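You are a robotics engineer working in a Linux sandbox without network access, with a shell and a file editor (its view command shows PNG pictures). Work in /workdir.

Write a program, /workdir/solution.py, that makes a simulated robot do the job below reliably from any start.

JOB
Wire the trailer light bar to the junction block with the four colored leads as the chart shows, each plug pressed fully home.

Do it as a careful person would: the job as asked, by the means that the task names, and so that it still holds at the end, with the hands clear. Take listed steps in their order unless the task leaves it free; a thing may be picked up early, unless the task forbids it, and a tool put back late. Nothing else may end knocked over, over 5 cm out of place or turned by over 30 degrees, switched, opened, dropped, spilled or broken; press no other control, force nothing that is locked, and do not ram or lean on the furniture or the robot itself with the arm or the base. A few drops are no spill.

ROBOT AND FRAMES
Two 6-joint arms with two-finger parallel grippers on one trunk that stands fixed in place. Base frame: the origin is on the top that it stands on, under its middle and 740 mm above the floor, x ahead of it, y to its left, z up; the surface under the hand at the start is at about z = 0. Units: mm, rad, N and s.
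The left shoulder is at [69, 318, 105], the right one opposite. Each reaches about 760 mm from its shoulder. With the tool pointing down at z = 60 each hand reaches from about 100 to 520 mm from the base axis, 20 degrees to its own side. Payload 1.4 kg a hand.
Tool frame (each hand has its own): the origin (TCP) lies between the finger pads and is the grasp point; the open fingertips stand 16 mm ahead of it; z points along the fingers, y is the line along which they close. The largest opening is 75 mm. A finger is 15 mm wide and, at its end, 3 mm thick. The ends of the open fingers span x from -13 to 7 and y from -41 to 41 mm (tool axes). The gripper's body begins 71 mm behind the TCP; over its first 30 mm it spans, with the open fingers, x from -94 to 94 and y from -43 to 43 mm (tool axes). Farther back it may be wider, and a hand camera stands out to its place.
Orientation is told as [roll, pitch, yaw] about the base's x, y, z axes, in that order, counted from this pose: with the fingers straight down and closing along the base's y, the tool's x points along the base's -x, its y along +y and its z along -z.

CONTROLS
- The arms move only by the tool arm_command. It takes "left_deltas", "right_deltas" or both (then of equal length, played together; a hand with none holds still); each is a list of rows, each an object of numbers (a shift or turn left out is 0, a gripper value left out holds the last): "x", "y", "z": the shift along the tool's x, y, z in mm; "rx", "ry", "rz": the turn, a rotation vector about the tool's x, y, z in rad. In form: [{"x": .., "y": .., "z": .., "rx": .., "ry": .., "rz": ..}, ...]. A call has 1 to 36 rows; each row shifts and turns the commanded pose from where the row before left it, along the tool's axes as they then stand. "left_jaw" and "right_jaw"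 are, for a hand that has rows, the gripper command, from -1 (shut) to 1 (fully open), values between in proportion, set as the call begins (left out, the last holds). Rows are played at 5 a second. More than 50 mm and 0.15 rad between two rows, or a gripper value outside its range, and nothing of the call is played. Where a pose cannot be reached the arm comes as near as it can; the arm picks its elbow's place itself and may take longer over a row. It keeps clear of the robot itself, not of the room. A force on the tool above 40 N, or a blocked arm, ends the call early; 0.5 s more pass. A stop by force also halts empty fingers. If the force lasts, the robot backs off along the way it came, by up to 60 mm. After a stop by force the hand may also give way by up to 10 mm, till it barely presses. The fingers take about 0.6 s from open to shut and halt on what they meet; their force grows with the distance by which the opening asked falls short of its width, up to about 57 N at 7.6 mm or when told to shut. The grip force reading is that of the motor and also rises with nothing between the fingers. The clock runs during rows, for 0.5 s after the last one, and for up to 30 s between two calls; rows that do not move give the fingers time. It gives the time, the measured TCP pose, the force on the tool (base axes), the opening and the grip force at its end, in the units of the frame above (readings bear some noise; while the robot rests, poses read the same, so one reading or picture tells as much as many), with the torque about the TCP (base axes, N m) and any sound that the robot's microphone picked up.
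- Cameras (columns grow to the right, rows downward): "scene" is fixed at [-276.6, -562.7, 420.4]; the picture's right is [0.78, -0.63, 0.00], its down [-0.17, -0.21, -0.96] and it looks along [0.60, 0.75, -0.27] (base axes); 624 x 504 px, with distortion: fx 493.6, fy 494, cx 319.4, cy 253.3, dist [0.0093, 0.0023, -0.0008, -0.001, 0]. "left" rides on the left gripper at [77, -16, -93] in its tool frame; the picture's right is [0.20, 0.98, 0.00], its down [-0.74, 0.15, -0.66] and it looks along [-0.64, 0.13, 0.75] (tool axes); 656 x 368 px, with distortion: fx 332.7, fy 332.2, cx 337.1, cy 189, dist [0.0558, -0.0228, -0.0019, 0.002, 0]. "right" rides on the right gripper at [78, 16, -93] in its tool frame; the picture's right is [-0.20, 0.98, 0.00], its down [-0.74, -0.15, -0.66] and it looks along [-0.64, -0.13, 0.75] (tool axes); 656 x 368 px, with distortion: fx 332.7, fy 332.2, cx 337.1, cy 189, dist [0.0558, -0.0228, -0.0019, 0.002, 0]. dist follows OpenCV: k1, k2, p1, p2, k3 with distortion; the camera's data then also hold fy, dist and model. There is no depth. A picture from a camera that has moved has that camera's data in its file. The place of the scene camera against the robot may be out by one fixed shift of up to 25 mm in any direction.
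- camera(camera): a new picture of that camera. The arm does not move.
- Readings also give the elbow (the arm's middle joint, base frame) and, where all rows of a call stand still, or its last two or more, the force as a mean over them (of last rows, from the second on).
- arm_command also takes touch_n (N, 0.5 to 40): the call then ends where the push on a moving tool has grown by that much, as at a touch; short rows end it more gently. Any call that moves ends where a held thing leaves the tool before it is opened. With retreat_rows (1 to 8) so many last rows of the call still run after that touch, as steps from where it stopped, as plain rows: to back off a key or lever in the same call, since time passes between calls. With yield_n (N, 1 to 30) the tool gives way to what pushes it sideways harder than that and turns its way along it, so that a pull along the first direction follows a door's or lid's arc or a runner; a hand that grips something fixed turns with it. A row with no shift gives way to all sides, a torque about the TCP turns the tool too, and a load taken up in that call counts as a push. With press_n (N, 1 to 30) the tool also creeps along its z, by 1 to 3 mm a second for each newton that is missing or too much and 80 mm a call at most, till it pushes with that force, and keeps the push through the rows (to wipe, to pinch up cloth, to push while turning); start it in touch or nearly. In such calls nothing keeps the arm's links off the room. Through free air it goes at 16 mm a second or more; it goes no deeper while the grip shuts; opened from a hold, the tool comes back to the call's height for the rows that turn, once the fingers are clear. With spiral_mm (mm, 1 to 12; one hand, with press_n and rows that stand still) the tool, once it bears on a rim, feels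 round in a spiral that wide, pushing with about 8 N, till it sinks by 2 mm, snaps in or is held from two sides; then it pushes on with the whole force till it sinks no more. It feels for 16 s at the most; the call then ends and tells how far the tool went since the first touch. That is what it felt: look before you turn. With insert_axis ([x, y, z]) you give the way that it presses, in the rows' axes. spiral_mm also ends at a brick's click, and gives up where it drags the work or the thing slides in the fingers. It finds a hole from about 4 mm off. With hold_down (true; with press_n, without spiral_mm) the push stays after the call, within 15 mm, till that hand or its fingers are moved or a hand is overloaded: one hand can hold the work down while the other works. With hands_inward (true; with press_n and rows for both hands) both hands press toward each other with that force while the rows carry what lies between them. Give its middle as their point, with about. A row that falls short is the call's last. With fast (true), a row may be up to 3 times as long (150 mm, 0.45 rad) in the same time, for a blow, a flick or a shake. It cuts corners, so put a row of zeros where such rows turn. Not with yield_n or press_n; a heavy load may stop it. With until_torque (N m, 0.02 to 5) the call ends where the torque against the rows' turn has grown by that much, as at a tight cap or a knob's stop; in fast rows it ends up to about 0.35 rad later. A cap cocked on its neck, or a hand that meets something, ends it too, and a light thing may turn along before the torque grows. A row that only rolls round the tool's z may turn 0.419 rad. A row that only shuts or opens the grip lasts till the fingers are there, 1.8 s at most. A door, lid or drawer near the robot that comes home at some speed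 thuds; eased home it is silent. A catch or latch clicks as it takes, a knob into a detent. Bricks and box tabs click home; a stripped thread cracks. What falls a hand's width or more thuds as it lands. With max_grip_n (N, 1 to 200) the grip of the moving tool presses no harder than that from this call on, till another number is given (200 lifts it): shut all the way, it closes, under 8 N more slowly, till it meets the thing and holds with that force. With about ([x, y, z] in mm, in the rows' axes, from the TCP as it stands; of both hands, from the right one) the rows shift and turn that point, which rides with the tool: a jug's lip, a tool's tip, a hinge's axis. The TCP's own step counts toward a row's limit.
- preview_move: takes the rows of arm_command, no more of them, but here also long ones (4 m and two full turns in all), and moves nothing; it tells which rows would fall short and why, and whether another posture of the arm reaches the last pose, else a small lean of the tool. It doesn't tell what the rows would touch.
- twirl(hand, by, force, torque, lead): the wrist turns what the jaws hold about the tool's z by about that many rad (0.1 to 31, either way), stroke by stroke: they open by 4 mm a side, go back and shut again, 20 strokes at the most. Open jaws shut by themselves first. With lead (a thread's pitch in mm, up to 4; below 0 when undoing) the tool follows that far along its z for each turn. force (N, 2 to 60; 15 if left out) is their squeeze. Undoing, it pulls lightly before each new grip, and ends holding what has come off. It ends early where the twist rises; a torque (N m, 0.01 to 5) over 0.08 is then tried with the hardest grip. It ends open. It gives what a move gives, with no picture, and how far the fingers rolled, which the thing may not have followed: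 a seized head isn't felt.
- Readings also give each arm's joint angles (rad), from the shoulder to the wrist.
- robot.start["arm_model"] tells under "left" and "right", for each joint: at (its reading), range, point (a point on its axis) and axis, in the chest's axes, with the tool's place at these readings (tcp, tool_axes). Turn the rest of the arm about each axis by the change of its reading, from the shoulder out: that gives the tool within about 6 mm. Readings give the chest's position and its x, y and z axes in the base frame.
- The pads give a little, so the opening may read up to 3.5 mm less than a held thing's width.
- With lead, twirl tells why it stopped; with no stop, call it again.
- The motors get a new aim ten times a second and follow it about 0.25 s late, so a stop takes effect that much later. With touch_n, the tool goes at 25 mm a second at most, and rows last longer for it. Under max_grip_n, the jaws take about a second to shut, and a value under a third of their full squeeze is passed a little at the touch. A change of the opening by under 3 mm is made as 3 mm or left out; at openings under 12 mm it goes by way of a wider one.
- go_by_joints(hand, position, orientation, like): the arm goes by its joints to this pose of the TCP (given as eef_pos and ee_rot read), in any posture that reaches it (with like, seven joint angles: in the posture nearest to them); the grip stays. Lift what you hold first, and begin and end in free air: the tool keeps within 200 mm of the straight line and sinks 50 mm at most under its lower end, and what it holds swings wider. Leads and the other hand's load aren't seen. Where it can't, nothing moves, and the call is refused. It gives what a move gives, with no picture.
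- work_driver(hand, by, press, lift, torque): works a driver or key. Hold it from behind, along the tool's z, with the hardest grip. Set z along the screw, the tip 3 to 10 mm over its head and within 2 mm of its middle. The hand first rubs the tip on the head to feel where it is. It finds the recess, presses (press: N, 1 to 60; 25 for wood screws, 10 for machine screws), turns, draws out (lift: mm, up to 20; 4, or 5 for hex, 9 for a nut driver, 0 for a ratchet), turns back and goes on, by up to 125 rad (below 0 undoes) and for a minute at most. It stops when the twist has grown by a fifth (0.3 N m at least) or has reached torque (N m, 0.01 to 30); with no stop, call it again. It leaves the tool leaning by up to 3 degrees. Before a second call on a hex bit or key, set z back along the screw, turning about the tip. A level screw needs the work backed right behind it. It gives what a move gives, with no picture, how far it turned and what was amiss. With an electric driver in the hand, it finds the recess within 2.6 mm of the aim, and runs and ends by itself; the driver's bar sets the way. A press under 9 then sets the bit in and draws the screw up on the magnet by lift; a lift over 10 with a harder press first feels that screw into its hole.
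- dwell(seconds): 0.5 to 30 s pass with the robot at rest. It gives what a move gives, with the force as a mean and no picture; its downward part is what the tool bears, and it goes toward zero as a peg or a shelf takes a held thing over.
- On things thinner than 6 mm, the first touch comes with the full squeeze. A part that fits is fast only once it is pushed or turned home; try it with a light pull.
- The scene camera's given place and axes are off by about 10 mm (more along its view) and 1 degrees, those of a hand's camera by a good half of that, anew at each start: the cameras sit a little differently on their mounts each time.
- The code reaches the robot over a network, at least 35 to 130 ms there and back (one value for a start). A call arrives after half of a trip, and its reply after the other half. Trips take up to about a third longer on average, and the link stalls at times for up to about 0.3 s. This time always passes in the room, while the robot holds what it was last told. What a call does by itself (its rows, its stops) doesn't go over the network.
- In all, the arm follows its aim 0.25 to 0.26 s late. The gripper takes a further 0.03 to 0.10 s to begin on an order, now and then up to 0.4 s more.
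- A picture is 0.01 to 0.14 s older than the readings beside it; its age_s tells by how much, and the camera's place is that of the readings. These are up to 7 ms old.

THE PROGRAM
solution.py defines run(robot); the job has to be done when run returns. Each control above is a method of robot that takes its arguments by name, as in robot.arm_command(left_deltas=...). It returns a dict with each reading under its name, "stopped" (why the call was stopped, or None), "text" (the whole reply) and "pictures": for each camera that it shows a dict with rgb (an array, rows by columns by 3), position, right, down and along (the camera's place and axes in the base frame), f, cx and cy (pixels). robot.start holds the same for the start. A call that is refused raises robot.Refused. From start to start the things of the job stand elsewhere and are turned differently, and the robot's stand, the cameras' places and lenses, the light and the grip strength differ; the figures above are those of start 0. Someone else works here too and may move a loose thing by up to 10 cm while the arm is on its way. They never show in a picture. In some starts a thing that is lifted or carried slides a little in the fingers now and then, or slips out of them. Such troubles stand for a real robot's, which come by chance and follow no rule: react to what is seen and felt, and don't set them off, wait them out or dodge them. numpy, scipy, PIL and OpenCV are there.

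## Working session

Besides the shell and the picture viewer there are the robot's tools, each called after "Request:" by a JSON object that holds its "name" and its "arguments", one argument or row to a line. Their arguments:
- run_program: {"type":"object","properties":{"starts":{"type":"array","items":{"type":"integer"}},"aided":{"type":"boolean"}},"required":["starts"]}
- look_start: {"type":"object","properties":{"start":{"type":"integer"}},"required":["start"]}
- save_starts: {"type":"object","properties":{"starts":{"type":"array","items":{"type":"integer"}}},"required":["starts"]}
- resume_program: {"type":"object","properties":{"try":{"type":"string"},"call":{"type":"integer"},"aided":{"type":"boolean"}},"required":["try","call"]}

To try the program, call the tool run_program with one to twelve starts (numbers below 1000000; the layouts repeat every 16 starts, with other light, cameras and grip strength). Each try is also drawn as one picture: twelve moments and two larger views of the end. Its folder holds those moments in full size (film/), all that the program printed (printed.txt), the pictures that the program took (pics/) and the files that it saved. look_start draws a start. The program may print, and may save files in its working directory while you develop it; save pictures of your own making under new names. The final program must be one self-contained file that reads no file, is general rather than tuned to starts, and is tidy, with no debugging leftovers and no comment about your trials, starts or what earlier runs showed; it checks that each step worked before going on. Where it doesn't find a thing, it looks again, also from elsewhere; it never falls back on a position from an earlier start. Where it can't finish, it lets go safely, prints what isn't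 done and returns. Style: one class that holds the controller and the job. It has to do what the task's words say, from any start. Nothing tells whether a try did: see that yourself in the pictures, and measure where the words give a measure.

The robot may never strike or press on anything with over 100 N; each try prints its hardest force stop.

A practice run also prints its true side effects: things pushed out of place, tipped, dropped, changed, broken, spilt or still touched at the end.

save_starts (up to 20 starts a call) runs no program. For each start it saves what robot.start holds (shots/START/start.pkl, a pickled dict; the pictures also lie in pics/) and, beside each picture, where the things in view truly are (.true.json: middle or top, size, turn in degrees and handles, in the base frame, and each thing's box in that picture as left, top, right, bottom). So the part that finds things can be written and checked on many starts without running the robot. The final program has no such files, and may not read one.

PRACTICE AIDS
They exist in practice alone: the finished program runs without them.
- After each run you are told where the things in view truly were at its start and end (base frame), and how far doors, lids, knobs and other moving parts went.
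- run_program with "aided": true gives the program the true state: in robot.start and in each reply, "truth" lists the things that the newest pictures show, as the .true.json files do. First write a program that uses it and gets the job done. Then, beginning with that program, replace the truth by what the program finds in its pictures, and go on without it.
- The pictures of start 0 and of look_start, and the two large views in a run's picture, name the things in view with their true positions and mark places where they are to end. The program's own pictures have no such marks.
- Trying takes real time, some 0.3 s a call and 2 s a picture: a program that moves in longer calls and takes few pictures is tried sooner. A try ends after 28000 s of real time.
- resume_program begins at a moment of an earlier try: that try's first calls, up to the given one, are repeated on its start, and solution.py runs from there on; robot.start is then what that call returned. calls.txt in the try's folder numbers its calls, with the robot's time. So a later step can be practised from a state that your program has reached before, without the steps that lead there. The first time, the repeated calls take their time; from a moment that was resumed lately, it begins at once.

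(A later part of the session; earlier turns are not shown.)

```bash
cd /workdir && ls && wc -l parts/*.py && cat build.sh && cat parts/a_head.py parts/b_motion.py
```

```text
__pycache__
ba0.py
ba1.py
build.sh
chk.py
dev.py
exp.py
last.sh
lay.py
lib.py
mont.py
parts
pics
pv.py
runs
sc.py
sc2.py
seg.sh
shots
sm.py
sm.sh
sol.py
solution.py
start0
stub.py
t1.py
t10.py
t11.py
t12.py
t13.py
t14.py
t15.py
t2.py
t3.py
t4.py
t5.py
t6.py
t7.py
t8.py
t9.py
th.py
tl.sh
tmp
vis.py
vw.py
x1.py
x2.py
x3.py
x4.py
x5.py
  185 parts/a_head.py
  291 parts/b_motion.py
  172 parts/c_vision.py
  214 parts/d_plugs.py
  440 parts/e_job.py
    3 parts/z_tail.py
 1305 total
cd /workdir; cat parts/[a-z]_*.py > sol.py
"""Wires the trailer light bar to the junction block with the left arm.

Each plug is found with the hand camera, picked off the bench, stood upright in
the fingers against the end of the block, and pressed into its socket.
"""
import re
from types import SimpleNamespace

import cv2
import numpy as np
from scipy.ndimage import map_coordinates
from scipy.spatial.transform import Rotation

UP = np.array([0.0, 0.0, 1.0])
DOWN = np.diag([-1.0, 1.0, -1.0])

# The left arm: shoulder, link lengths, wrist point in the tool frame, joint ranges and stiffness.
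SHOULDER = np.array([60.0, 300.0, 105.0])
UPPER_ARM, FOREARM, WRIST_LINK, ELBOW_SET = 264.0, 252.3, 74.0, 0.2403
WRIST = np.array([-44.0, 0.0, -166.3])
LOWER = np.array([-2.583, -1.536, 0.035, -1.536, 0.035, -2.059])
UPPER = np.array([3.019, 2.059, 3.054, 1.536, 3.107, 2.059])
STIFFNESS = np.array([80.0, 80.0, 80.0, 10.0, 10.0, 10.0]) * 1000

# Spheres (x, y, z, radius) in the tool frame; those of a finger count y from its pad.
HAND = np.array([
    [83, -19, -104, 20], [44, -15, -117, 20], [-10, 25, -84, 22], [-10, -25, -84, 24],
    [-70, 25, -88, 25], [-70, -25, -88, 25], [-40, 0, -90, 30], [-44, 0, -135, 34]], float)
FINGER = np.array([
    [4, 1.5, 13, 2.5], [-5, 1.5, 13, 2.5], [3, 3, 2, 3.5], [-8, 3, 2, 3.5], [-19, 2, 2, 3],
    [1, 5, -12, 5], [-14, 4, -12, 5], [-32, 3, -12, 4], [-2, 8, -30, 8], [-25, 6, -30, 8],
    [-48, 4, -30, 6], [-7, 14, -54, 14], [-40, 10, -54, 13], [-70, 6, -54, 9]], float)
FINGER_SECTIONS = np.array([[[6, 0, 16], [6, 3, 16], [-6, 3, 16], [-6, 0, 16]],
                            [[7, 0, -8], [7, 8, -8], [-28, 4, -8], [-28, 0, -8]],
                            [[8, 0, -52], [8, 29, -52], [-80, 8, -52], [-80, 0, -52]],
                            [[8, 0, -70], [8, 29, -70], [-80, 8, -70], [-80, 0, -70]]], float)
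FINGERTIP = np.array([6.0, 1.65, 15.5])

# The fixture, in its own frame: origin between block sockets 2 and 3, x toward the bar.
SOCKET_Z, RING_RADIUS = 40.0, 9.5
SOCKETS = {"1": (0, 69), "2": (0, 23), "3": (0, -23), "4": (0, -69),
           "LEFT": (158, 150), "TAIL": (158, 50), "GROUND": (158, -50), "RIGHT": (158, -150)}
# Boxes (x from, x to, y from, y to, top): block, its tabs and feed cable, bar, socket boxes, lamps, feet, chart.
BLOCK_END = 93.0
SOLIDS = np.array([
    [-44, 18, -BLOCK_END, BLOCK_END, 40], [-25, -2, -113, 113, 7], [18, 52, -9, 9, 30],
    [90, 190, -365, 365, 26], [143, 173, -165, -135, 40], [143, 173, -65, -35, 40],
    [143, 173, 35, 65, 40], [143, 173, 135, 165, 40], [98, 185, 192, 362, 52], [98, 185, -362, -192, 52],
    [76, 90, 260, 292, 9], [76, 90, -292, -260, 9],
    [205, 450, -320, 320, 50], [230, 450, -320, 320, 140], [270, 450, -320, 320, 280]], float)
LEAD_LENGTH, FLAT = 470.0, 14.1
CHART = {"white": ("1", "GROUND"), "brown": ("2", "TAIL"),
         "yellow": ("3", "LEFT"), "green": ("4", "RIGHT")}

ORDER = (("yellow", "LEFT"), ("yellow", "3"), ("brown", "2"), ("brown", "TAIL"),
         ("green", "RIGHT"), ("green", "4"), ("white", "GROUND"), ("white", "1"))
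SEARCH_SPOTS = ((-80, 170), (30, 190), (-80, -170), (30, -190), (55, 0), (-100, 0), (-20, 330), (-20, -330),
                (-180, 250), (-150, -300), (-100, 450), (0, -450))

OPEN, WIDE, TRANSIT, SNAG_FORCE = 25.0, 40.0, 165.0, 11.0
TOUCH_GIVE = 0.4
# Points of the tool: where it takes a plug, and the front corner of the fingertips.
PINCH, NAIL = np.array([0.0, 0.0, 11.0]), np.array([6.0, 0.0, 16.0])
UPRIGHT = np.array([2.5, 0.0, 41.5, 0.38])
# Ways to take a lying plug, by the hand's quarter turns from the pin's direction: cost, opening, tilts, leans, shifts.
BY_SIDES = (OPEN, (0.5, 0.35, 0.2, 0, -0.25), (0, 0.15, -0.15, 0.3, -0.3), (0, 3, -3))
BY_ENDS = (WIDE, (0, 0.2, -0.15, -0.3, -0.45), (0, 0.12, -0.12), (0, 4, -4, 7, -7))
GRASPS = ((0.0, *BY_SIDES), (4.0, *BY_ENDS), (3.5, *BY_SIDES), (4.0, *BY_ENDS))

# A plug, in its own frame (origin in the middle of the body, z toward the pin), as convex parts.
PIN_TIP, PIN_RADIUS, SHOULDER_Z = 24.0, 2.5, 14.0
BALL, HEEL = PIN_TIP - PIN_RADIUS, 34.0
ROUND = np.array([[np.cos(a), np.sin(a)] for a in np.arange(12) * np.pi / 6])
SQUARE = np.array([[a * x, b * y] for x, y in ((7, 5.7), (5.7, 7)) for a in (-1, 1) for b in (-1, 1)])
PLUG = [np.array([[x, y, z] for outline, z in part for x, y in outline]) for part in (
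    ((SQUARE, SHOULDER_Z), (SQUARE, -14)), ((4.4 * ROUND, -14), (2.6 * ROUND, -24)),
    ((2.2 * ROUND, -24), (2.2 * ROUND, -34)), ((2.5 * ROUND, SHOULDER_Z), (2.5 * ROUND, PIN_TIP - 0.7)))]


def turn(vector):
    return Rotation.from_rotvec(vector).as_matrix()


def turn_between(a, b):
    """The rotation vector, in the axes of a, that takes a to b."""
    return Rotation.from_matrix(np.swapaxes(a, -1, -2) @ b).as_rotvec()


def unit(v):
    return v / np.linalg.norm(v, axis=-1, keepdims=True)


def heading(angle):
    return np.stack([np.cos(angle), np.sin(angle), np.zeros_like(angle)], -1)


def wrap(angle):
    return np.angle(np.exp(1j * angle))


def grid(*values):
    return [g.ravel() for g in np.meshgrid(*values)]


def hand_frame(azimuth, tilt, lean=0.0):
    """Tool axes with the camera side toward azimuth and the fingers tilted toward it."""
    angles = np.stack(np.broadcast_arrays(azimuth + np.pi, lean, tilt), -1)
    return Rotation.from_euler("ZXY", angles).as_matrix() @ DOWN


def linkage(q):
    """Tool position and axes, then shoulder, elbow and wrist, for joint angles (..., 6)."""
    q = np.asarray(q, float)
    out = heading(-q[..., 0])
    side = np.cross(UP, out)

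    def link(angle):
        return np.sin(angle)[..., None] * out + np.cos(angle)[..., None] * UP

    shoulder = SHOULDER + 20 * out
    elbow = shoulder + UPPER_ARM * link(q[..., 1])
    wrist = elbow + FOREARM * link(q[..., 1] + q[..., 2] - ELBOW_SET)
    last = link(q[..., 1:4].sum(-1))
    hinge = np.cross(side, last)
    z = last * np.sin(q[..., 4:5]) - side * np.cos(q[..., 4:5])
    x = hinge * np.cos(q[..., 5:6]) - np.cross(z, hinge) * np.sin(q[..., 5:6])
    axes = np.stack([x, np.cross(z, x), z], -1)
    return wrist + WRIST_LINK * last - axes @ WRIST, axes, shoulder, elbow, wrist


def forward(q):
    return linkage(q)[:2]


def inverse(position, axes):
    """Joint angles for tool poses; NaN where out of reach."""
    w = position + axes @ WRIST - SHOULDER
    azimuth = np.arctan2(w[..., 1], w[..., 0])
    out = heading(azimuth)
    side = np.cross(UP, out)
    x, z = axes[..., 0], axes[..., 2]
    pitch = np.arctan2((z * out).sum(-1), z[..., 2]) % (2 * np.pi)
    last = np.sin(pitch)[..., None] * out + np.cos(pitch)[..., None] * UP
    hinge = np.cross(side, last)
    yaw = np.pi / 2 + np.arcsin(np.clip((z * side).sum(-1), -1, 1))
    roll = -np.arctan2((x * np.cross(z, hinge)).sum(-1), (x * hinge).sum(-1))
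    w = w - WRIST_LINK * last - 20 * out
    reach, height = (w * out).sum(-1), w[..., 2]
    cosine = (reach ** 2 + height ** 2 - UPPER_ARM ** 2 - FOREARM ** 2) / (2 * UPPER_ARM * FOREARM)
    bend = np.arccos(np.where(abs(cosine) <= 1, cosine, np.nan))
    lift = np.arctan2(reach, height) - np.arctan2(FOREARM * np.sin(bend), UPPER_ARM + FOREARM * cosine)
    bend = bend + ELBOW_SET
    return np.stack([-azimuth, lift, bend, pitch - lift - bend, yaw, roll], -1)


def box_distance(points, low, high):
    d = np.maximum(low - points, points - high)
    return np.linalg.norm(np.maximum(d, 0), axis=-1) + np.minimum(d.max(-1), 0)


def segment_distance(points, a, b):
    d = b - a
    t = np.clip(((points - a) * d).sum(-1) / (d * d).sum(-1), 0, 1)
    return np.linalg.norm(points - a - t[..., None] * d, axis=-1)


def sample(image, pixels):
    return map_coordinates(image, [pixels[..., 1], pixels[..., 0]], order=1, mode="nearest")


def ramp(value, zero, one):
    return np.clip((value - zero) / (one - zero), 0, 1)


def hull_distance(corners, pixels):
    """Signed distance of pixels from the convex hull of corners, negative inside."""
    hull = corners[cv2.convexHull(corners.astype(np.float32), returnPoints=False)[:, 0]]
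    normals = unit(np.roll(hull, -1, 0) - hull + 1e-9)[:, ::-1] * [1, -1]
    return (pixels @ normals.T - (normals * hull).sum(1)).max(-1)


class Trouble(Exception):
    """A step did not work out."""


class Wiring:
    """The controller of the left arm and the job."""

    def __init__(self, robot):
        self.robot = robot
        self.state = robot.start
        self.command = self.reading()
        self.band = np.full(6, 0.009)
        self.lead = np.zeros(6)
        self.doubt = 0.5
        self.adrift = False
        self.heard = ""
        self.offset = np.zeros(6)
        picture = robot.start["pictures"]["left"]
        position, axes = forward(self.command)
        view = np.array([picture["right"], picture["down"], picture["along"]]).T
        self.nominal_mount = (axes.T @ (picture["position"] - position),
                              Rotation.from_matrix(axes.T @ view).as_matrix())
        self.mount = self.nominal_mount
        self.lens = np.array([[picture["f"], 0, picture["cx"]], [0, picture["fy"], picture["cy"]], [0, 0, 1]])
        self.distortion = np.array(picture["dist"], float)
        self.size = picture["rgb"].shape[1::-1]
        self.fixture = None
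        self.sightings, self.tips = [], []
        self.bench = None
        self.seated = {}
        self.hold = None
        self.loose = {colour: [] for colour in CHART}
        self.quarter = 0
        self.phantoms, self.tried = [], []
        self.random = np.random.default_rng(0)

    # ---------------------------------------------------------------- motion

    def reading(self):
        axes = Rotation.from_euler("xyz", self.state["left_ee_rot"]).as_matrix() @ DOWN
        joints = np.delete(np.array(self.state["left_joint angles"], float), 2)
        return (joints + inverse(np.array(self.state["left_eef_pos"], float), axes)) / 2

    def joints(self):
        return self.reading() + self.offset

    def pose(self):
        return forward(self.joints())

    def opening(self):
        return float(self.state["left_opening"])

    def force(self):
        return np.linalg.norm(self.state["left_ft_force"])

    def play(self, commands, jaw=None, force=None, pause=0):
        """Sends joint commands as rows; tells whether all of them were played."""
        while True:
            position, axes = forward(np.vstack([self.command, commands]))
            shifts = np.einsum("nji,nj->ni", axes[:-1], np.diff(position, axis=0))
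            turns = turn_between(axes[:-1], axes[1:])
            long = np.flatnonzero((np.linalg.norm(shifts, axis=1) > 48) | (np.linalg.norm(turns, axis=1) > 0.145))
            if not len(long):
                break
            before = np.vstack([self.command, commands])[long]
            commands = np.insert(commands, long, (before + commands[long]) / 2, axis=0)
        commands = np.vstack([commands] + [commands[-1]] * pause)
        rows = np.vstack([np.hstack([shifts, turns]), np.zeros((pause, 6))])
        extra = {} if jaw is None else {"left_jaw": jaw / 37.5 - 1}
        if force is not None:
            extra["max_grip_n"] = force
        for first in range(0, len(rows), 36):
            deltas = [dict(zip(("x", "y", "z", "rx", "ry", "rz"), row.tolist())) for row in rows[first:first + 36]]
            self.state = self.robot.arm_command(left_deltas=deltas, **extra)
            played = np.vstack([self.command, commands[first:first + 36]])
            self.command = played[-1]
            self.heard += "".join(re.findall(r"heard.*", self.state["text"]))
            short = re.search(r"out of reach.*?row (\d+)", self.state["text"])
            if short or self.state["stopped"]:
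                pressing = short and not self.state["stopped"] and self.force() > 8
                self.command = played[int(short[1]) - 1] if pressing else self.reading()
                self.lead, self.adrift = np.zeros(6), True
                return False
        return True

    def anchor(self):
        """Makes the robot's commanded pose known again after a call was cut short."""
        here = self.reading()
        try:
            self.state = self.robot.go_by_joints(
                hand="left", position=list(self.state["left_eef_pos"]), orientation=list(self.state["left_ee_rot"]),
                like=list(self.state["left_joint angles"]))
        except self.robot.Refused:
            return
        self.command, self.lead, self.doubt, self.adrift = here, np.zeros(6), 0.3, False

    def follow(self, path, free=True, **options):
        """Moves through joint poses, leading each joint by what its friction holds back."""
        path = np.atleast_2d(path) - self.offset
        last, side, commands = self.reading(), np.zeros(6), []
        start = last
        for q in path:
            moves = abs(q - last) > 0.0012
            side = np.where(moves, np.sign(q - last), side)
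            last = np.where(moves, q, last)
            commands.append(q + np.where(side != 0, side * self.band, self.lead))
        done = self.play(np.array(commands), **options)
        if done:
            lag = self.command - self.reading()
            if free and self.force() < 6:
                steady = (path[-1] - np.vstack([start, path])[max(0, len(path) - 3)]) * side > 0.012
                surprise = np.where(steady, lag - side * self.band, 0)
                self.command = self.command - self.doubt * surprise
                self.band = np.clip(self.band + 0.15 * (1 - self.doubt) * surprise * side, 0.003, 0.03)
                self.doubt = max(0.7 * self.doubt, 0.1)
            self.lead = np.clip(self.command - self.reading(), -self.band, self.band)
        return done

    def line(self, position, axes=None, point=np.zeros(3), step=20.0):
        """The joint path on which a point of the tool goes straight to position."""
        start, start_axes = self.pose()
        start = start + start_axes @ point
        swing = np.zeros(3) if axes is None else turn_between(start_axes, axes)
        count = int(max(np.linalg.norm(position - start), 200 * np.linalg.norm(swing)) / step) + 1
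        t = np.arange(1, count + 1)[:, None] / count
        frames = start_axes @ turn(t * swing)
        path = inverse(start + t * (position - start) - frames @ point, frames)
        if not (self.joint_margin(path) > 0).all():
            raise Trouble("a straight move is out of reach")
        return path

    def unload(self):
        """Takes the push off the tool without moving it."""
        count = int(abs(self.command - self.reading()).max() / 0.05) + 1
        self.play(np.linspace(self.command, self.reading(), count + 1)[1:])
        self.lead = np.zeros(6)

    def deflection(self, q, point, force):
        """How far the joints' aim must lie beyond q for a point of the tool to push with force."""
        position, axes = forward(q[..., None, :] + 1e-5 * np.eye(7, 6, -1))
        places = position + axes @ point
        return (places[..., 1:, :] - places[..., :1, :]) @ force / 1e-5 / STIFFNESS

    def push(self, place, axes, point, force, rows):
        """Pushes a point of the tool down on place with that force."""
        goal = inverse(place - axes @ point, axes)
        aim = goal - self.offset + force * self.deflection(goal, point, -UP)
        return self.play(np.linspace(self.command, aim, rows + 1)[1:])

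    def where(self, point):
        position, axes = self.pose()
        return position + axes @ point

    def grip(self, jaw, force=None, pause=3):
        return self.play(self.command[None], jaw=jaw, force=force, pause=pause)

    # -------------------------------------------------------------- planning

    def joint_margin(self, q):
        q = q - self.offset
        return np.nan_to_num(np.minimum(q - LOWER, UPPER - q).min(-1), nan=-1.0)

    def to_fixture(self, points):
        return (points - self.fixture[0]) @ self.fixture[1]

    def from_fixture(self, points):
        return np.asarray(points, float) @ self.fixture[1].T + self.fixture[0]

    def socket(self, name):
        return self.from_fixture([*SOCKETS[name], SOCKET_Z])

    @staticmethod
    def spheres(position, axes, opening):
        finger = FINGER + [0, opening / 2, 0, 0]
        balls = np.vstack([HAND, finger, finger * [1, -1, 1, 1]])
        return position[..., None, :] + balls[:, :3] @ np.swapaxes(axes, -1, -2), balls[:, 3]

    def body_clearance(self, q, opening):
        """How far the hand stays from the robot itself, as the robot reckons it."""
        position, axes, shoulder, elbow, wrist = linkage(q - self.offset)
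        centres, radii = self.spheres(position, axes, opening)
        radii = np.maximum(radii, 8)
        foot = SHOULDER * [1, 1, 0]
        gaps = [segment_distance(centres, shoulder[..., None, :], elbow[..., None, :]) - 30,
                segment_distance(centres, foot, shoulder[..., None, :] + 6 * UP) - 44,
                box_distance(centres, foot - [34, 103, 0], foot + [34, 103, 58]),
                np.linalg.norm(centres[..., :2], axis=-1) - 55]
        mast = np.linalg.norm(wrist[..., :2], axis=-1) - 70
        return np.minimum((np.min(gaps, 0) - radii).min(-1), mast)

    def room_gaps(self, q, opening):
        """How far each sphere stays from the fixture, the chart, seated plugs and, fingertips apart, the bench."""
        centres, radii = self.spheres(*forward(q), opening)
        gap = np.where(radii > 3.5, centres[..., 2], 99)
        if self.fixture is not None:
            local = self.to_fixture(centres)
            plugs = [(u - 8, u + 8, v - 8, v + 8, SOCKET_Z + 42) for u, v in map(SOCKETS.get, self.seated)]
            for u0, u1, v0, v1, top in [*SOLIDS, *plugs]:
                gap = np.minimum(gap, box_distance(local, np.array([u0, v0, -50]), np.array([u1, v1, top])))
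        return gap - radii

    def room_clearance(self, q, opening):
        return self.room_gaps(q, opening).min(-1)

    def feasible(self, q, opening, room=5.0, body=5.0, margin=0.04):
        good = self.joint_margin(q) > margin
        good[good] = self.body_clearance(q[good], opening) > body
        good[good] = self.room_clearance(q[good], opening) > room
        return good

    @staticmethod
    def polar(q):
        """A pose as swing, reach, height, pitch, wrist yaw and roll."""
        position = forward(q)[0]
        return np.array([q[0], (position - SHOULDER) @ heading(-q[0]), position[2], q[1:4].sum(), q[4], q[5]])

    def unpolar(self, poses):
        """Joint angles for polar poses; the fingers lean outward where the wrist would pass its stop."""
        pitch = poses[:, 3].copy()
        out = heading(-poses[:, 0])
        for _ in range(12):
            q = np.column_stack([poses[:, 0], np.zeros((len(poses), 2)), pitch, poses[:, 4:]])
            position, axes = forward(q)
            position = position + (poses[:, 1] - ((position - SHOULDER) * out).sum(1))[:, None] * out
            position[:, 2] = poses[:, 2]
            q = inverse(position, axes)
            pitch -= np.nan_to_num(np.maximum(q[:, 3] - self.offset[3] - UPPER[3] + 0.035, 0)) * 0.7
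        return q

    def route(self, goal, height, opening, pace=1.0):
        """A clear joint path to goal: up to height, across, and down."""
        a, b = self.polar(self.joints()), self.polar(goal)
        best = (-np.inf, None)
        for reach, swing in [(reach, None) for reach in (0, 170, 210, 250, 290)] + [(0, 0), (0, 1), (210, 0), (210, 1)]:
            lifted = [np.maximum(p, [-9, 0, height, -9, -9, -9]) for p in (a, b)]
            outward = [np.maximum(p, [-9, reach, 0, -9, -9, -9]) for p in lifted]
            if swing is not None:
                outward = [np.r_[lifted[swing][0], p[1:]] for p in outward]
            stops = [a, lifted[0], outward[0], outward[1], lifted[1], b]
            poses = []
            for p, n in zip(stops, stops[1:]):
                length = np.linalg.norm((n - p) * [max(p[1], n[1], 250), 1, 1, 200, 250, 250])
                count = int(np.ceil(length / (30 * pace)))
                poses += [p + (n - p) * (i + 1) / count for i in range(count)]
            path = self.unpolar(np.array(poses or [b]))
            path[-1] = goal
            if (self.joint_margin(path) > 0.01).all():
                gap = min(self.body_clearance(path, opening).min(), self.room_clearance(path, opening).min() + 4)
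                if gap > best[0] + 2:
                    best = (gap, path)
                if gap > 8:
                    break
        if best[0] < -6:
            raise Trouble("no clear way for the arm")
        return best[1]

    def travel(self, goal, height=TRANSIT, jaw=None):
        """Goes to goal; with a plug in hand it goes in stages, and back again if a lead pulls."""
        if self.adrift:
            self.anchor()
        opening = self.opening() if jaw is None else max(jaw, self.opening())
        start, path = self.joints(), self.route(goal, height, opening, 1.2 if self.hold is None else 0.9)
        stages = 1 if self.hold is None else (len(path) + 4) // 5
        for stage in np.array_split(np.arange(len(path)), stages):
            done = self.follow(path[stage], jaw=jaw)
            if self.hold is not None and not self.holding():
                raise Trouble("the plug slipped out on the way")
            if self.force() > SNAG_FORCE:
                self.follow(np.vstack([start, path[:stage[-1]]])[::-1], free=False)
                raise Trouble("a lead caught on the way")
            if not done:
                raise Trouble("the arm was stopped on its way")

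    def vantage(self, target, distance, azimuth=None, tilt=0.6, height=130.0, opening=75.0):
        """Joint angles from which the camera sees target, ahead of the fingers, from about that distance."""
        azimuths, tilts, leans, distances = grid(
            np.radians(np.arange(0, 360, 10)), np.radians(np.arange(-20, 41, 10)), np.radians(np.arange(-30, 31, 10)),
            distance * np.array([1, 1.15, 1.3, 1.5]))
        axes = hand_frame(azimuths, tilts, leans)
        sight = self.mount[1] @ unit(np.array([0, -0.22, 1]))
        position = target - distances[:, None] * (axes @ sight) - axes @ self.mount[0]
        q = inverse(position, axes)
        cost = 1.5 * abs(tilts - tilt) + 1.5 * abs(leans) + 2 * np.log(distances / distance)
        if azimuth is None:
            cost = cost + 0.3 * np.linalg.norm(q - self.joints(), axis=1)
        else:
            cost = cost + abs(wrap(azimuths - azimuth))
        order = np.argsort(cost)
        order = order[position[order, 2] > height]
        order = order[self.joint_margin(q[order]) > 0.05][:600]
        order = order[self.feasible(q[order], opening, room=20, body=20)]
        if not len(order):
            raise Trouble("no place to look from")
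        return q[order[0]]
```

```bash
cd /workdir && cat parts/e_job.py
```

```text
    # ------------------------------------------------------- finding the work

    def view_of(self, target, distance, jaw=None, **options):
        self.travel(self.vantage(np.asarray(target, float), distance, **options), jaw=jaw)
        return self.look()

    def survey(self):
        """Finds the fixture and calibrates arm and camera on the sockets' rings."""
        views = []
        for x, y, azimuth in ((320, 250, -120), (320, 250, 120), (350, 100, 150), (350, 400, -150), (250, 250, 180)):
            views.append(self.view_of((x, y, 20), 330, jaw=75, azimuth=np.radians(azimuth)))
            if self.learn(views[-1]):
                break
        else:
            raise Trouble("the block and the bar were not found")
        for u, v, distance, azimuth, tilt in ((70, 70, 280, -90, 35), (0, 0, 200, -120, -10), (158, 0, 230, 180, -15),
                                              (0, 0, 200, 120, -10), (70, -70, 280, 90, 35), (60, 0, 330, 120, 30)):
            views.append(self.view_of(self.from_fixture([u, v, 30]), distance, azimuth=np.radians(azimuth),
                                      tilt=np.radians(tilt), height=100))
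            self.learn(views[-1])
        self.tips = self.find_fingertips(views)
        self.adjust()
        self.learn_bench(views)
        for view in views:
            self.note_plugs(view)

    def note_plugs(self, view, near=None):
        """Remembers the loose plugs that a view shows, and gives them by colour."""
        found = {}
        for colour, names in CHART.items():
            count = sum(name not in self.seated for name in names)
            plugs = self.find_plugs(view, colour, near) if count else []
            found[colour] = [plug[1:] for plug in plugs if self.is_real(plug[1])][:count]
            older = [old for old in self.loose[colour]
                     if all(np.linalg.norm(old[0] - new[0]) > 12 for new in found[colour])]
            self.loose[colour] = (found[colour] + older)[:count]
        return found

    def search(self, colour):
        """Yields the loose plugs of a colour, view by view: first those on the bench, then those on the fixture."""
        spots = self.from_fixture([[u, v, 0] for u, v in SEARCH_SPOTS])
        for name in CHART[colour]:
            if name in self.seated:
                spots = spots[np.linalg.norm(spots - self.socket(name), axis=1) < LEAD_LENGTH + 60]
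        if self.loose[colour]:
            last = np.mean([middle for middle, _ in self.loose[colour]], 0)
            spots = np.vstack([last, spots[np.argsort(np.linalg.norm(spots - last, axis=1))]])
        views = []
        for spot in spots:
            try:
                views.append(self.view_of(spot, 290, jaw=OPEN, height=150))
            except Trouble:
                continue
            yield self.note_plugs(views[-1])[colour]
        for view in views:
            plugs = [plug[1:] for plug in self.find_plugs(view, colour, raised=True)]
            yield [plug for plug in plugs if self.is_real(plug[0]) and self.confirm(view, *plug)[2] > 0.43]

    def is_real(self, middle):
        return all(np.linalg.norm(middle - phantom) > 15 for phantom in self.phantoms)

    def other_plugs(self, points, middle):
        """How far points are from the known loose plugs, apart from the one at middle."""
        gaps = [segment_distance(points, other - 20 * heading(direction), other + 20 * heading(direction)) - 7
                for plugs in self.loose.values() for other, direction in plugs if np.linalg.norm(other - middle) > 12]
        return np.min(gaps + [np.full(points.shape[:-1], 999.0)], 0)

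    # ----------------------------------------------------------- taking a plug

    def off_walls(self, middle):
        """A plug that seems to reach into a wall is tilted by its lead, and lies farther out."""
        local = self.to_fixture(middle)
        for box in SOLIDS[SOLIDS[:, 4] > local[2] + 10]:
            away = local[:2] - np.clip(local[:2], box[[0, 2]], box[[1, 3]])
            local[:2] += away * max(8.5 / (np.linalg.norm(away) + 1e-6) - 1, 0)
        return self.from_fixture(local)

    def plan_grasp(self, middle, direction, quarter):
        """The best way to take a lying plug with the hand turned by quarter turns from its pin, or None."""
        middle = self.off_walls(middle)
        base, jaw, *choices = GRASPS[quarter]
        swings, tilts, leans, shifts = grid([0, 0.2, -0.2, 0.4, -0.4], *choices)
        axes = hand_frame(direction + quarter * np.pi / 2 + swings, tilts, leans)
        place = middle + np.outer(shifts, heading(direction + np.pi / 2))
        corners = np.array([[x, y * (jaw / 2 - 4), 16] for x in (6, -7) for y in (-1, 1)]) - PINCH
        place[:, 2] = middle[2] - (2 if quarter % 2 else 7) - (axes @ corners.T)[:, 2].min(1)
        if quarter == 0:
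            place -= 8.5 * heading(direction)
        doubt = sum(way == quarter and np.linalg.norm(spot - middle) < 15 for spot, way in self.tried)
        cost = base + (2 * (0.5 - tilts) if quarter == 0 else abs(tilts)) + doubt * (2.5 + 3 * abs(tilts))
        cost += 2 * abs(swings) + 2 * abs(leans) + 0.08 * abs(shifts)
        good = (tilts >= 0) | (quarter > 0)
        for rise in (50, 20, 2):
            q = inverse(place + rise * UP - axes @ PINCH, axes)
            good[good] = self.feasible(q[good], jaw, room=0.5, body=4, margin=0.03)
        if not good.any():
            return None
        centres, radii = self.spheres(*forward(q[good]), jaw)
        gaps = self.room_gaps(q[good], jaw) + 99 * (middle[2] > 20) * (radii <= 3.5)
        gaps = np.minimum(gaps, self.other_plugs(centres, middle) - radii)
        cost = cost[good] + 6 * ramp(gaps / (2.5 + 0.3 * radii), 1, -0.4).max(1)
        k = np.flatnonzero(good)[cost.argmin()]
        return SimpleNamespace(cost=cost.min(), middle=middle, direction=direction, quarter=quarter, jaw=jaw,
                               place=place[k], axes=axes[k], tilt=tilts[k])

    def best_grasp(self, middle, direction, favoured=None):
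        grasps = [self.plan_grasp(middle, direction, quarter) for quarter in range(4)]
        return min(filter(None, grasps), key=lambda grasp: grasp.cost - (grasp.quarter == favoured), default=None)

    def choose(self, colour):
        """The grasp to make next. Of two plugs, the one farther out goes first, as it would be pushed farther still."""
        for plugs in self.search(colour):
            grasps = list(filter(None, (self.best_grasp(*plug) for plug in plugs)))
            if grasps:
                return min(grasps, key=lambda grasp: grasp.cost - 0.04 * abs(self.to_fixture(grasp.middle)[0] + 20))
        return None

    def approach(self, colour, grasp):
        """Comes down over a lying plug, looking at it twice on the way; gives the grasp as it then stands."""
        for rise in (50, 22):
            turning = np.linalg.norm(turn_between(self.pose()[1], grasp.axes)) > 0.6
            self.travel(inverse(grasp.place + rise * UP - grasp.axes @ PINCH, grasp.axes),
                        TRANSIT if rise == 50 or turning else 0, grasp.jaw)
            view, middle, direction = self.look(), grasp.middle, grasp.direction
            raised = middle[2] > 20
            if rise == 50 and not raised:
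                self.note_plugs(view, middle)
            plugs = self.find_plugs(view, colour, near=middle, raised=raised)
            plugs = [plug[1:] for plug in plugs if np.linalg.norm(plug[1] - middle) < 20]
            if plugs:
                middle, direction = min(plugs, key=lambda plug: np.linalg.norm(plug[0] - grasp.middle))
            else:
                *seen, strength = self.confirm(view, middle, direction)
                if strength > (0.43 if raised else 0.33):
                    middle, direction = seen
                elif rise == 50:
                    self.phantoms.append(middle)
                    raise Trouble(f"the {colour} plug is not where it was")
            quarter = grasp.quarter
            grasp = self.best_grasp(middle, direction, quarter) if rise == 50 else self.plan_grasp(middle, direction, quarter)
            if grasp is None:
                self.tried.append((middle, quarter))
                raise Trouble(f"the {colour} plug is out of reach")
        return grasp

    def close_on(self, grasp):
        """Shuts the fingers on a plug. One that its twisted lead holds on edge is taken higher and pressed flat."""
        floor, axes = self.where(PINCH) + 5 * grasp.tilt * heading(grasp.direction), grasp.axes
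        self.grip(0, force=14, pause=5)
        for lift in (5.3, 6.5):
            if self.holding() and self.opening() > FLAT:
                self.grip(OPEN, pause=1)
                self.follow(inverse(floor + np.outer([6, 12, 12, 9, lift + 1.5, lift], UP) - axes @ PINCH, axes))
                self.grip(0, force=12, pause=5)
                self.push(floor, axes, PINCH, 15, rows=6)
                self.grip(0, force=1)
                self.unload()
                self.grip(0, force=14)

    def pick(self, colour, grasp):
        """Takes a lying plug and lifts it backward, so that a lead that lies across it slides off."""
        grasp = self.approach(colour, grasp)
        place, axes, by_ends = grasp.place, grasp.axes, grasp.quarter % 2
        self.tried.append((grasp.middle, grasp.quarter))
        self.follow(self.line(place + 15 * UP, axes, PINCH))
        self.follow(self.line(place - (0.5 if by_ends else 2.5) * UP, axes, PINCH, step=6), free=False)
        if self.where(PINCH)[2] > place[2] + 4 and not by_ends:
            self.push(place, axes, PINCH, 7, rows=3)
        if self.where(PINCH)[2] > place[2] + (7.5 if by_ends else 5.5):
            raise Trouble(f"the hand did not get down to the {colour} plug")
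        if by_ends:
            self.grip(0, force=14, pause=6)
        else:
            self.close_on(grasp)
        if not self.holding():
            raise Trouble(f"the {colour} plug was missed")
        self.loose[colour] = [plug for plug in self.loose[colour] if np.linalg.norm(plug[0] - grasp.middle) > 12]
        centre, angle = (PINCH + (grasp.middle - place) @ axes) * [1, 0, 1], np.pi / 2 - grasp.tilt
        self.hold = np.r_[centre + BALL * np.array([np.sin(angle), 0, np.cos(angle)]), angle]
        self.quarter = grasp.quarter
        backs = place + 35 * UP - np.outer([25, 12, 0], heading(grasp.direction))
        free = self.feasible(inverse(backs - axes @ PINCH, axes), self.opening(), room=6, body=4, margin=0.03)
        self.follow(self.line(backs[free.argmax() if free.any() else -1], axes, PINCH, step=12))

    def holding(self):
        return 11 < self.opening() < 35

    def check_hold(self, colour, guess, spread, view=None):
        if not self.holding():
            raise Trouble(f"the {colour} plug slipped out")
        view = view or self.look()
        hold, strength = self.see_hold(view, guess, spread)
        if strength < 0.36 or self.opening() > FLAT + 0.4:
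            raise Trouble(f"the {colour} plug does not sit well in the fingers")
        self.hold = hold
        if self.held_colour(view, hold) != colour:
            raise Trouble(f"the plug in the fingers is not {colour}")
        return hold

    def carry(self, goal):
        """Moves a held plug: low for a short way, else above the other leads."""
        near = np.linalg.norm((forward(goal)[0] - self.pose()[0])[:2]) < 130
        self.travel(goal, 80 if near else TRANSIT)

    def lay_down(self, colour):
        """Lays the held plug on a free part of the bench, turned so that it is easy to take."""
        ball, plug_axes = self.held(self.hold)
        pinch, twist, jaw = ball - BALL * plug_axes[:, 2], self.quarter * np.pi / 2, GRASPS[self.quarter][1]
        here, side = self.where(pinch), self.pose()[1][:, 1]
        pointing = np.arctan2(side[1], side[0]) + np.pi / 2 - twist
        u, v, directions = grid(np.arange(-160, 61, 20), np.arange(-340, 341, 20), np.radians(np.arange(0, 360, 20)))
        places = self.from_fixture(np.c_[u, v, np.full(len(u), 9)])
        good = np.min([box_distance(np.c_[u, v], box[[0, 2]], box[[1, 3]]) for box in SOLIDS], 0) > 38
        good &= self.other_plugs(places, here) > 30
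        for name in CHART[colour]:
            if name in self.seated:
                good &= np.linalg.norm(places - self.socket(name), axis=1) < 330
        axes = hand_frame(directions + twist, np.clip(np.pi / 2 - self.hold[3], -0.4, 0.5))
        for frames, back in ((hand_frame(directions, 0.35), 0), (axes, 0), (axes, 40)):
            q = inverse(places + back * (0.6 * UP - heading(directions)) - frames @ pinch, frames)
            good[good] = self.feasible(q[good], jaw, room=3, body=15, margin=0.05 if frames is axes else 0.25)
        if not good.any():
            raise Trouble("there is no place to lay the plug")
        swing = wrap(directions - pointing)
        miss = places - here - (40 + 40 * abs(swing))[:, None] * heading(directions - swing / 2)
        cost = np.linalg.norm(miss, axis=1) + 30 * abs(swing)
        for spot, _ in self.tried:
            cost += 40 * ramp(np.linalg.norm(places - spot, axis=1), 60, 20)
        k = np.flatnonzero(good)[cost[good].argmin()]
        self.carry(q[k])
        self.follow(self.line(places[k] + 8 * max(0, 1 - self.hold[3]) * UP, axes[k], pinch, step=10), free=False)
        self.let_go()
        self.loose[colour].insert(0, (places[k], directions[k]))

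    def let_go(self):
        self.unload()
        self.grip(max(OPEN, min(self.opening() + 12, WIDE)), pause=2)
        self.hold = None

    # ------------------------------------------------------ standing a plug up

    def plan_pivot(self, hold):
        """A joint path to an end wall of the block and round the pin, that place, and the way the fingers push.

        The pin creeps up the wall on the way, so that its friction helps the plug to turn.
        """
        ball, plug_axes = self.held(hold)
        heel, t = ball - HEEL * plug_axes[:, 2], np.r_[0, 0, np.linspace(0, 1, 12)]
        plans = []
        for side, u, ease in zip(*grid([-1, 1], [-34, 9], [0, 0.12, 0.24])):
            inward = -side * self.fixture[1][:, 1]
            wall = self.from_fixture([u, side * BLOCK_END, 0])
            tilt = min(np.clip(0.8 - hold[3], -0.5, 0) + ease, 0)
            axes = hand_frame(np.arctan2(inward[1], inward[0]), (1 - t) * tilt)
            last = np.arcsin(np.clip((axes[-1] @ (NAIL - heel) @ inward - PIN_RADIUS) / HEEL, 0, 0.8))
            slants = (1 - t) * (hold[3] + tilt) + t * last
            places = (wall - np.outer(PIN_RADIUS + HEEL * np.sin(slants), inward) + axes @ (NAIL - heel)
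                      + np.outer(5 + 6.5 * ramp(t, 0, 0.6) + HEEL * np.cos(slants), UP))
            places[:2] += np.outer([15, 7], 0.5 * UP - inward)
            places[:, 2] = np.minimum(places[:, 2], wall[2] + 35)
            path = inverse(places - axes @ NAIL, axes)
            if (self.joint_margin(path) > 0.03).all() and self.body_clearance(path, 14).min() > 6:
                gap = self.room_gaps(path, 14)[:, :len(HAND)].min()
                crowded = self.other_plugs(wall - np.outer([8, 25], inward), self.where(PINCH)).min() < 12
                cost = (np.linalg.norm(wall - self.where(PINCH)) / 30 + abs(path[0, 5] - self.joints()[5]) / 2
                        + 6 * max(slants[0] - 0.8, 0) + ease + 8 * ramp(gap, 9, -4) + 2 * crowded + (u > 0))
                plans.append((cost, path, wall, inward))
        if not plans:
            raise Trouble("the ends of the block are out of reach")
        return min(plans, key=lambda plan: plan[0])[1:]

    def stand_up(self, colour):
        """Turns the plug in the slackened fingers by easing its pin against an end wall of the block."""
        path, wall, inward = self.plan_pivot(self.hold)
        self.carry(path[0])
        self.follow(path[1:2], jaw=0, force=1, pause=5)
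        push = self.deflection(path[-1], NAIL, inward)
        self.follow(path[2:] + np.outer(2.5 * ramp(np.arange(12), 0, 2), push), free=False)
        unturned = ramp((wall - self.where(NAIL)) @ inward, 5, 20)
        self.grip(0, force=200)
        self.unload()
        self.follow(self.line(self.where(NAIL) - 22 * inward + 30 * UP, None, NAIL, step=12))
        hold = self.check_hold(colour, UPRIGHT + unturned * (self.hold - UPRIGHT),
                               np.array([1.5, 0.5, 3, 0.13]) + unturned * np.array([3, 0, 2, 0.1]))
        ball, plug_axes = self.held(hold)
        return hold[3] < 0.62 and (ball - NAIL) @ plug_axes[:, 2] > BALL - SHOULDER_Z + 1.5

    # ------------------------------------------------------------ plugging in

    def plan_insertion(self, name, hold, avoid):
        """The tool axes that hold the plug upright over a socket, with room to press and a view of the hole."""
        hole, ball = self.socket(name), hold[:3]
        azimuths = np.radians(np.arange(0, 360, 5))
        axes = hand_frame(azimuths, -hold[3])
        good = np.ones(len(azimuths), bool)
        for rise, margin in ((40, 0.03), (18, 0.06), (-8, 0.1)):
            q = inverse(hole + rise * UP - axes @ ball, axes)
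            good[good] = self.feasible(q[good], OPEN, room=2, body=10, margin=margin)
        pressed = q[good] + 34 * self.deflection(q[good], ball, -UP)
        good[good] = (self.joint_margin(pressed) > 0.02) & (self.body_clearance(pressed, 14) > 6)
        if not good.any():
            raise Trouble(f"socket {name} is out of reach")
        q, axes, azimuths = q[good], axes[good], azimuths[good]
        cost = 0.5 * abs(q[:, 5] - self.joints()[5]) + ramp(self.room_clearance(q, OPEN), 15, 0)
        eyes = hole + 18 * UP + axes @ (self.mount[0] - ball)
        for other in self.seated:
            for z in (15, 35, 60):
                cost += 0.6 * ramp(segment_distance(self.socket(other) + z * UP, eyes, hole), 26, 12)
        for azimuth in avoid:
            cost += 1.5 * ramp(abs(wrap(azimuths - azimuth)), 0.7, 0)
        k = cost.argmin()
        avoid.append(azimuths[k])
        return axes[k]

    def probe(self, place, axes, ball, depth):
        """Lowers the pin lightly on a place of a socket; gives the height at which it comes to rest."""
        self.follow(np.vstack([self.line(place + 10 * UP, axes, ball, step=6),
                               [inverse(place + z * UP - axes @ ball, axes) for z in (8, 6)]]))
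        self.follow(self.line(place - depth * UP, axes, ball, step=2.5), free=False)
        return self.where(ball)[2] - PIN_RADIUS - place[2]

    def rise(self, ball, height):
        place = self.where(ball)
        self.follow(self.line(np.r_[place[:2], height], None, ball, step=6))

    def press(self, axes, ball, hole):
        """Presses the entered plug down until it has snapped and bottomed; tells whether it did."""
        bottom = np.r_[self.where(ball)[:2], hole[2] - (BALL - SHOULDER_Z)]
        self.heard = ""
        for force, rows in ((21, 8), (28, 3), (34, 3)):
            snapped = "snap" in self.heard
            if not self.push(bottom, axes, ball, force, rows) or snapped:
                break
        self.unload()
        return "snap" in self.heard or self.where(ball)[2] - PIN_RADIUS < hole[2] - 9

    def insert(self, colour, name, hold, avoid):
        axes, hole = self.plan_insertion(name, hold, avoid), self.socket(name)
        self.travel(inverse(hole + 18 * UP - axes @ hold[:3], axes))
        view = self.look()
        ball = self.check_hold(colour, hold, [0.8, 0.3, 1.2, 0.04], view)[:3]
        ring = self.trace_ring(self.yellowness(view["rgb"]), self.camera(view), hole, least=0.45)
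        if ring is not None:
            hole = ring[0]
        ahead = unit(axes[:, 0] * [1, 1, 0])
        aside = np.cross(UP, ahead)
        height = self.probe(hole + 7 * aside, axes, ball, 2) + TOUCH_GIVE
        self.rise(ball, hole[2] + 9)
        if abs(height) > 4:
            self.rise(ball, hole[2] + 38)
            return False
        sight = unit(ball - self.mount[0])
        ball = ball - height * sight / (axes @ sight)[2]
        for x, y in ((0, 0), (0, 0), (2, 0), (-2, 0), (0, 2.5), (0, -2.5), (4, 0), (-4, 0)):
            if not self.holding():
                raise Trouble(f"the {colour} plug slipped out")
            if self.probe(hole + x * ahead + y * aside, axes, ball, 5.5) < -2 and self.press(axes, ball, hole):
                self.grip(OPEN, pause=2)
                self.hold = None
                self.rise(ball, hole[2] + 38)
                self.seated[name] = colour
                return True
            self.rise(ball, hole[2] + 9)
        self.rise(ball, hole[2] + 38)
        return False

    # ----------------------------------------------------------------- the job

    def connect(self, colour, name, grasp):
        """One go at a connection. A plug that can't be taken the right way is only moved to a better place."""
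        self.pick(colour, grasp)
        if self.quarter != 0:
            self.lay_down(colour)
            return
        ball, plug_axes = self.held(self.check_hold(colour, self.hold + [0, 0, 1, 0], [3.5, 0.5, 1.5, 0.07]))
        if (ball - HEEL * plug_axes[:, 2])[0] < -14:
            raise Trouble(f"the {colour} plug is held too near its pin")
        if not any(self.stand_up(colour) for _ in range(2)):
            raise Trouble(f"the {colour} plug did not stand up")
        avoid = []
        if not any(self.insert(colour, name, self.hold, avoid) for _ in range(2)):
            raise Trouble(f"the {colour} plug did not go into socket {name}")

    def recover(self, colour):
        """Frees the hand after a setback, laying down what it holds."""
        try:
            if self.hold is not None and self.holding():
                self.lay_down(colour)
                return
        except Trouble:
            pass
        self.let_go()

    def work(self):
        for colour, name in ORDER:
            self.phantoms, self.tried = [], []
            for _ in range(8):
                grasp = name not in self.seated and self.choose(colour)
                if not grasp:
                    break
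                try:
                    self.connect(colour, name, grasp)
                except Trouble as trouble:
                    self.report(trouble)
                    self.recover(colour)

    def inspect(self):
        """Looks over all sockets; one whose whole ring shows is empty."""
        for u, v, azimuth in ((0, 0, 120), (158, 100, 130), (158, -100, -130), (0, 0, -120)):
            try:
                view = self.view_of(self.from_fixture([u, v, SOCKET_Z]), 300, jaw=75, azimuth=np.radians(azimuth),
                                    tilt=0.3, height=TRANSIT)
            except Trouble:
                continue
            yellow, camera = self.yellowness(view["rgb"]), self.camera(view)
            for name in list(self.seated):
                if self.trace_ring(yellow, camera, self.socket(name), least=0.85) is not None:
                    self.report(f"socket {name} is empty again")
                    del self.seated[name]

    def report(self, trouble):
        print(trouble)

    def run(self):
        home = self.reading()
        try:
            self.survey()
            for _ in range(3):
                self.work()
                self.inspect()
                if len(self.seated) == len(SOCKETS):
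                    break
            self.travel(home + self.offset)
        except (Trouble, self.robot.Refused) as trouble:
            self.report(trouble)
            self.let_go()
        for colour, name in ORDER:
            if name not in self.seated:
                print(f"Not done: the {colour} plug is not in socket {name}.")
```

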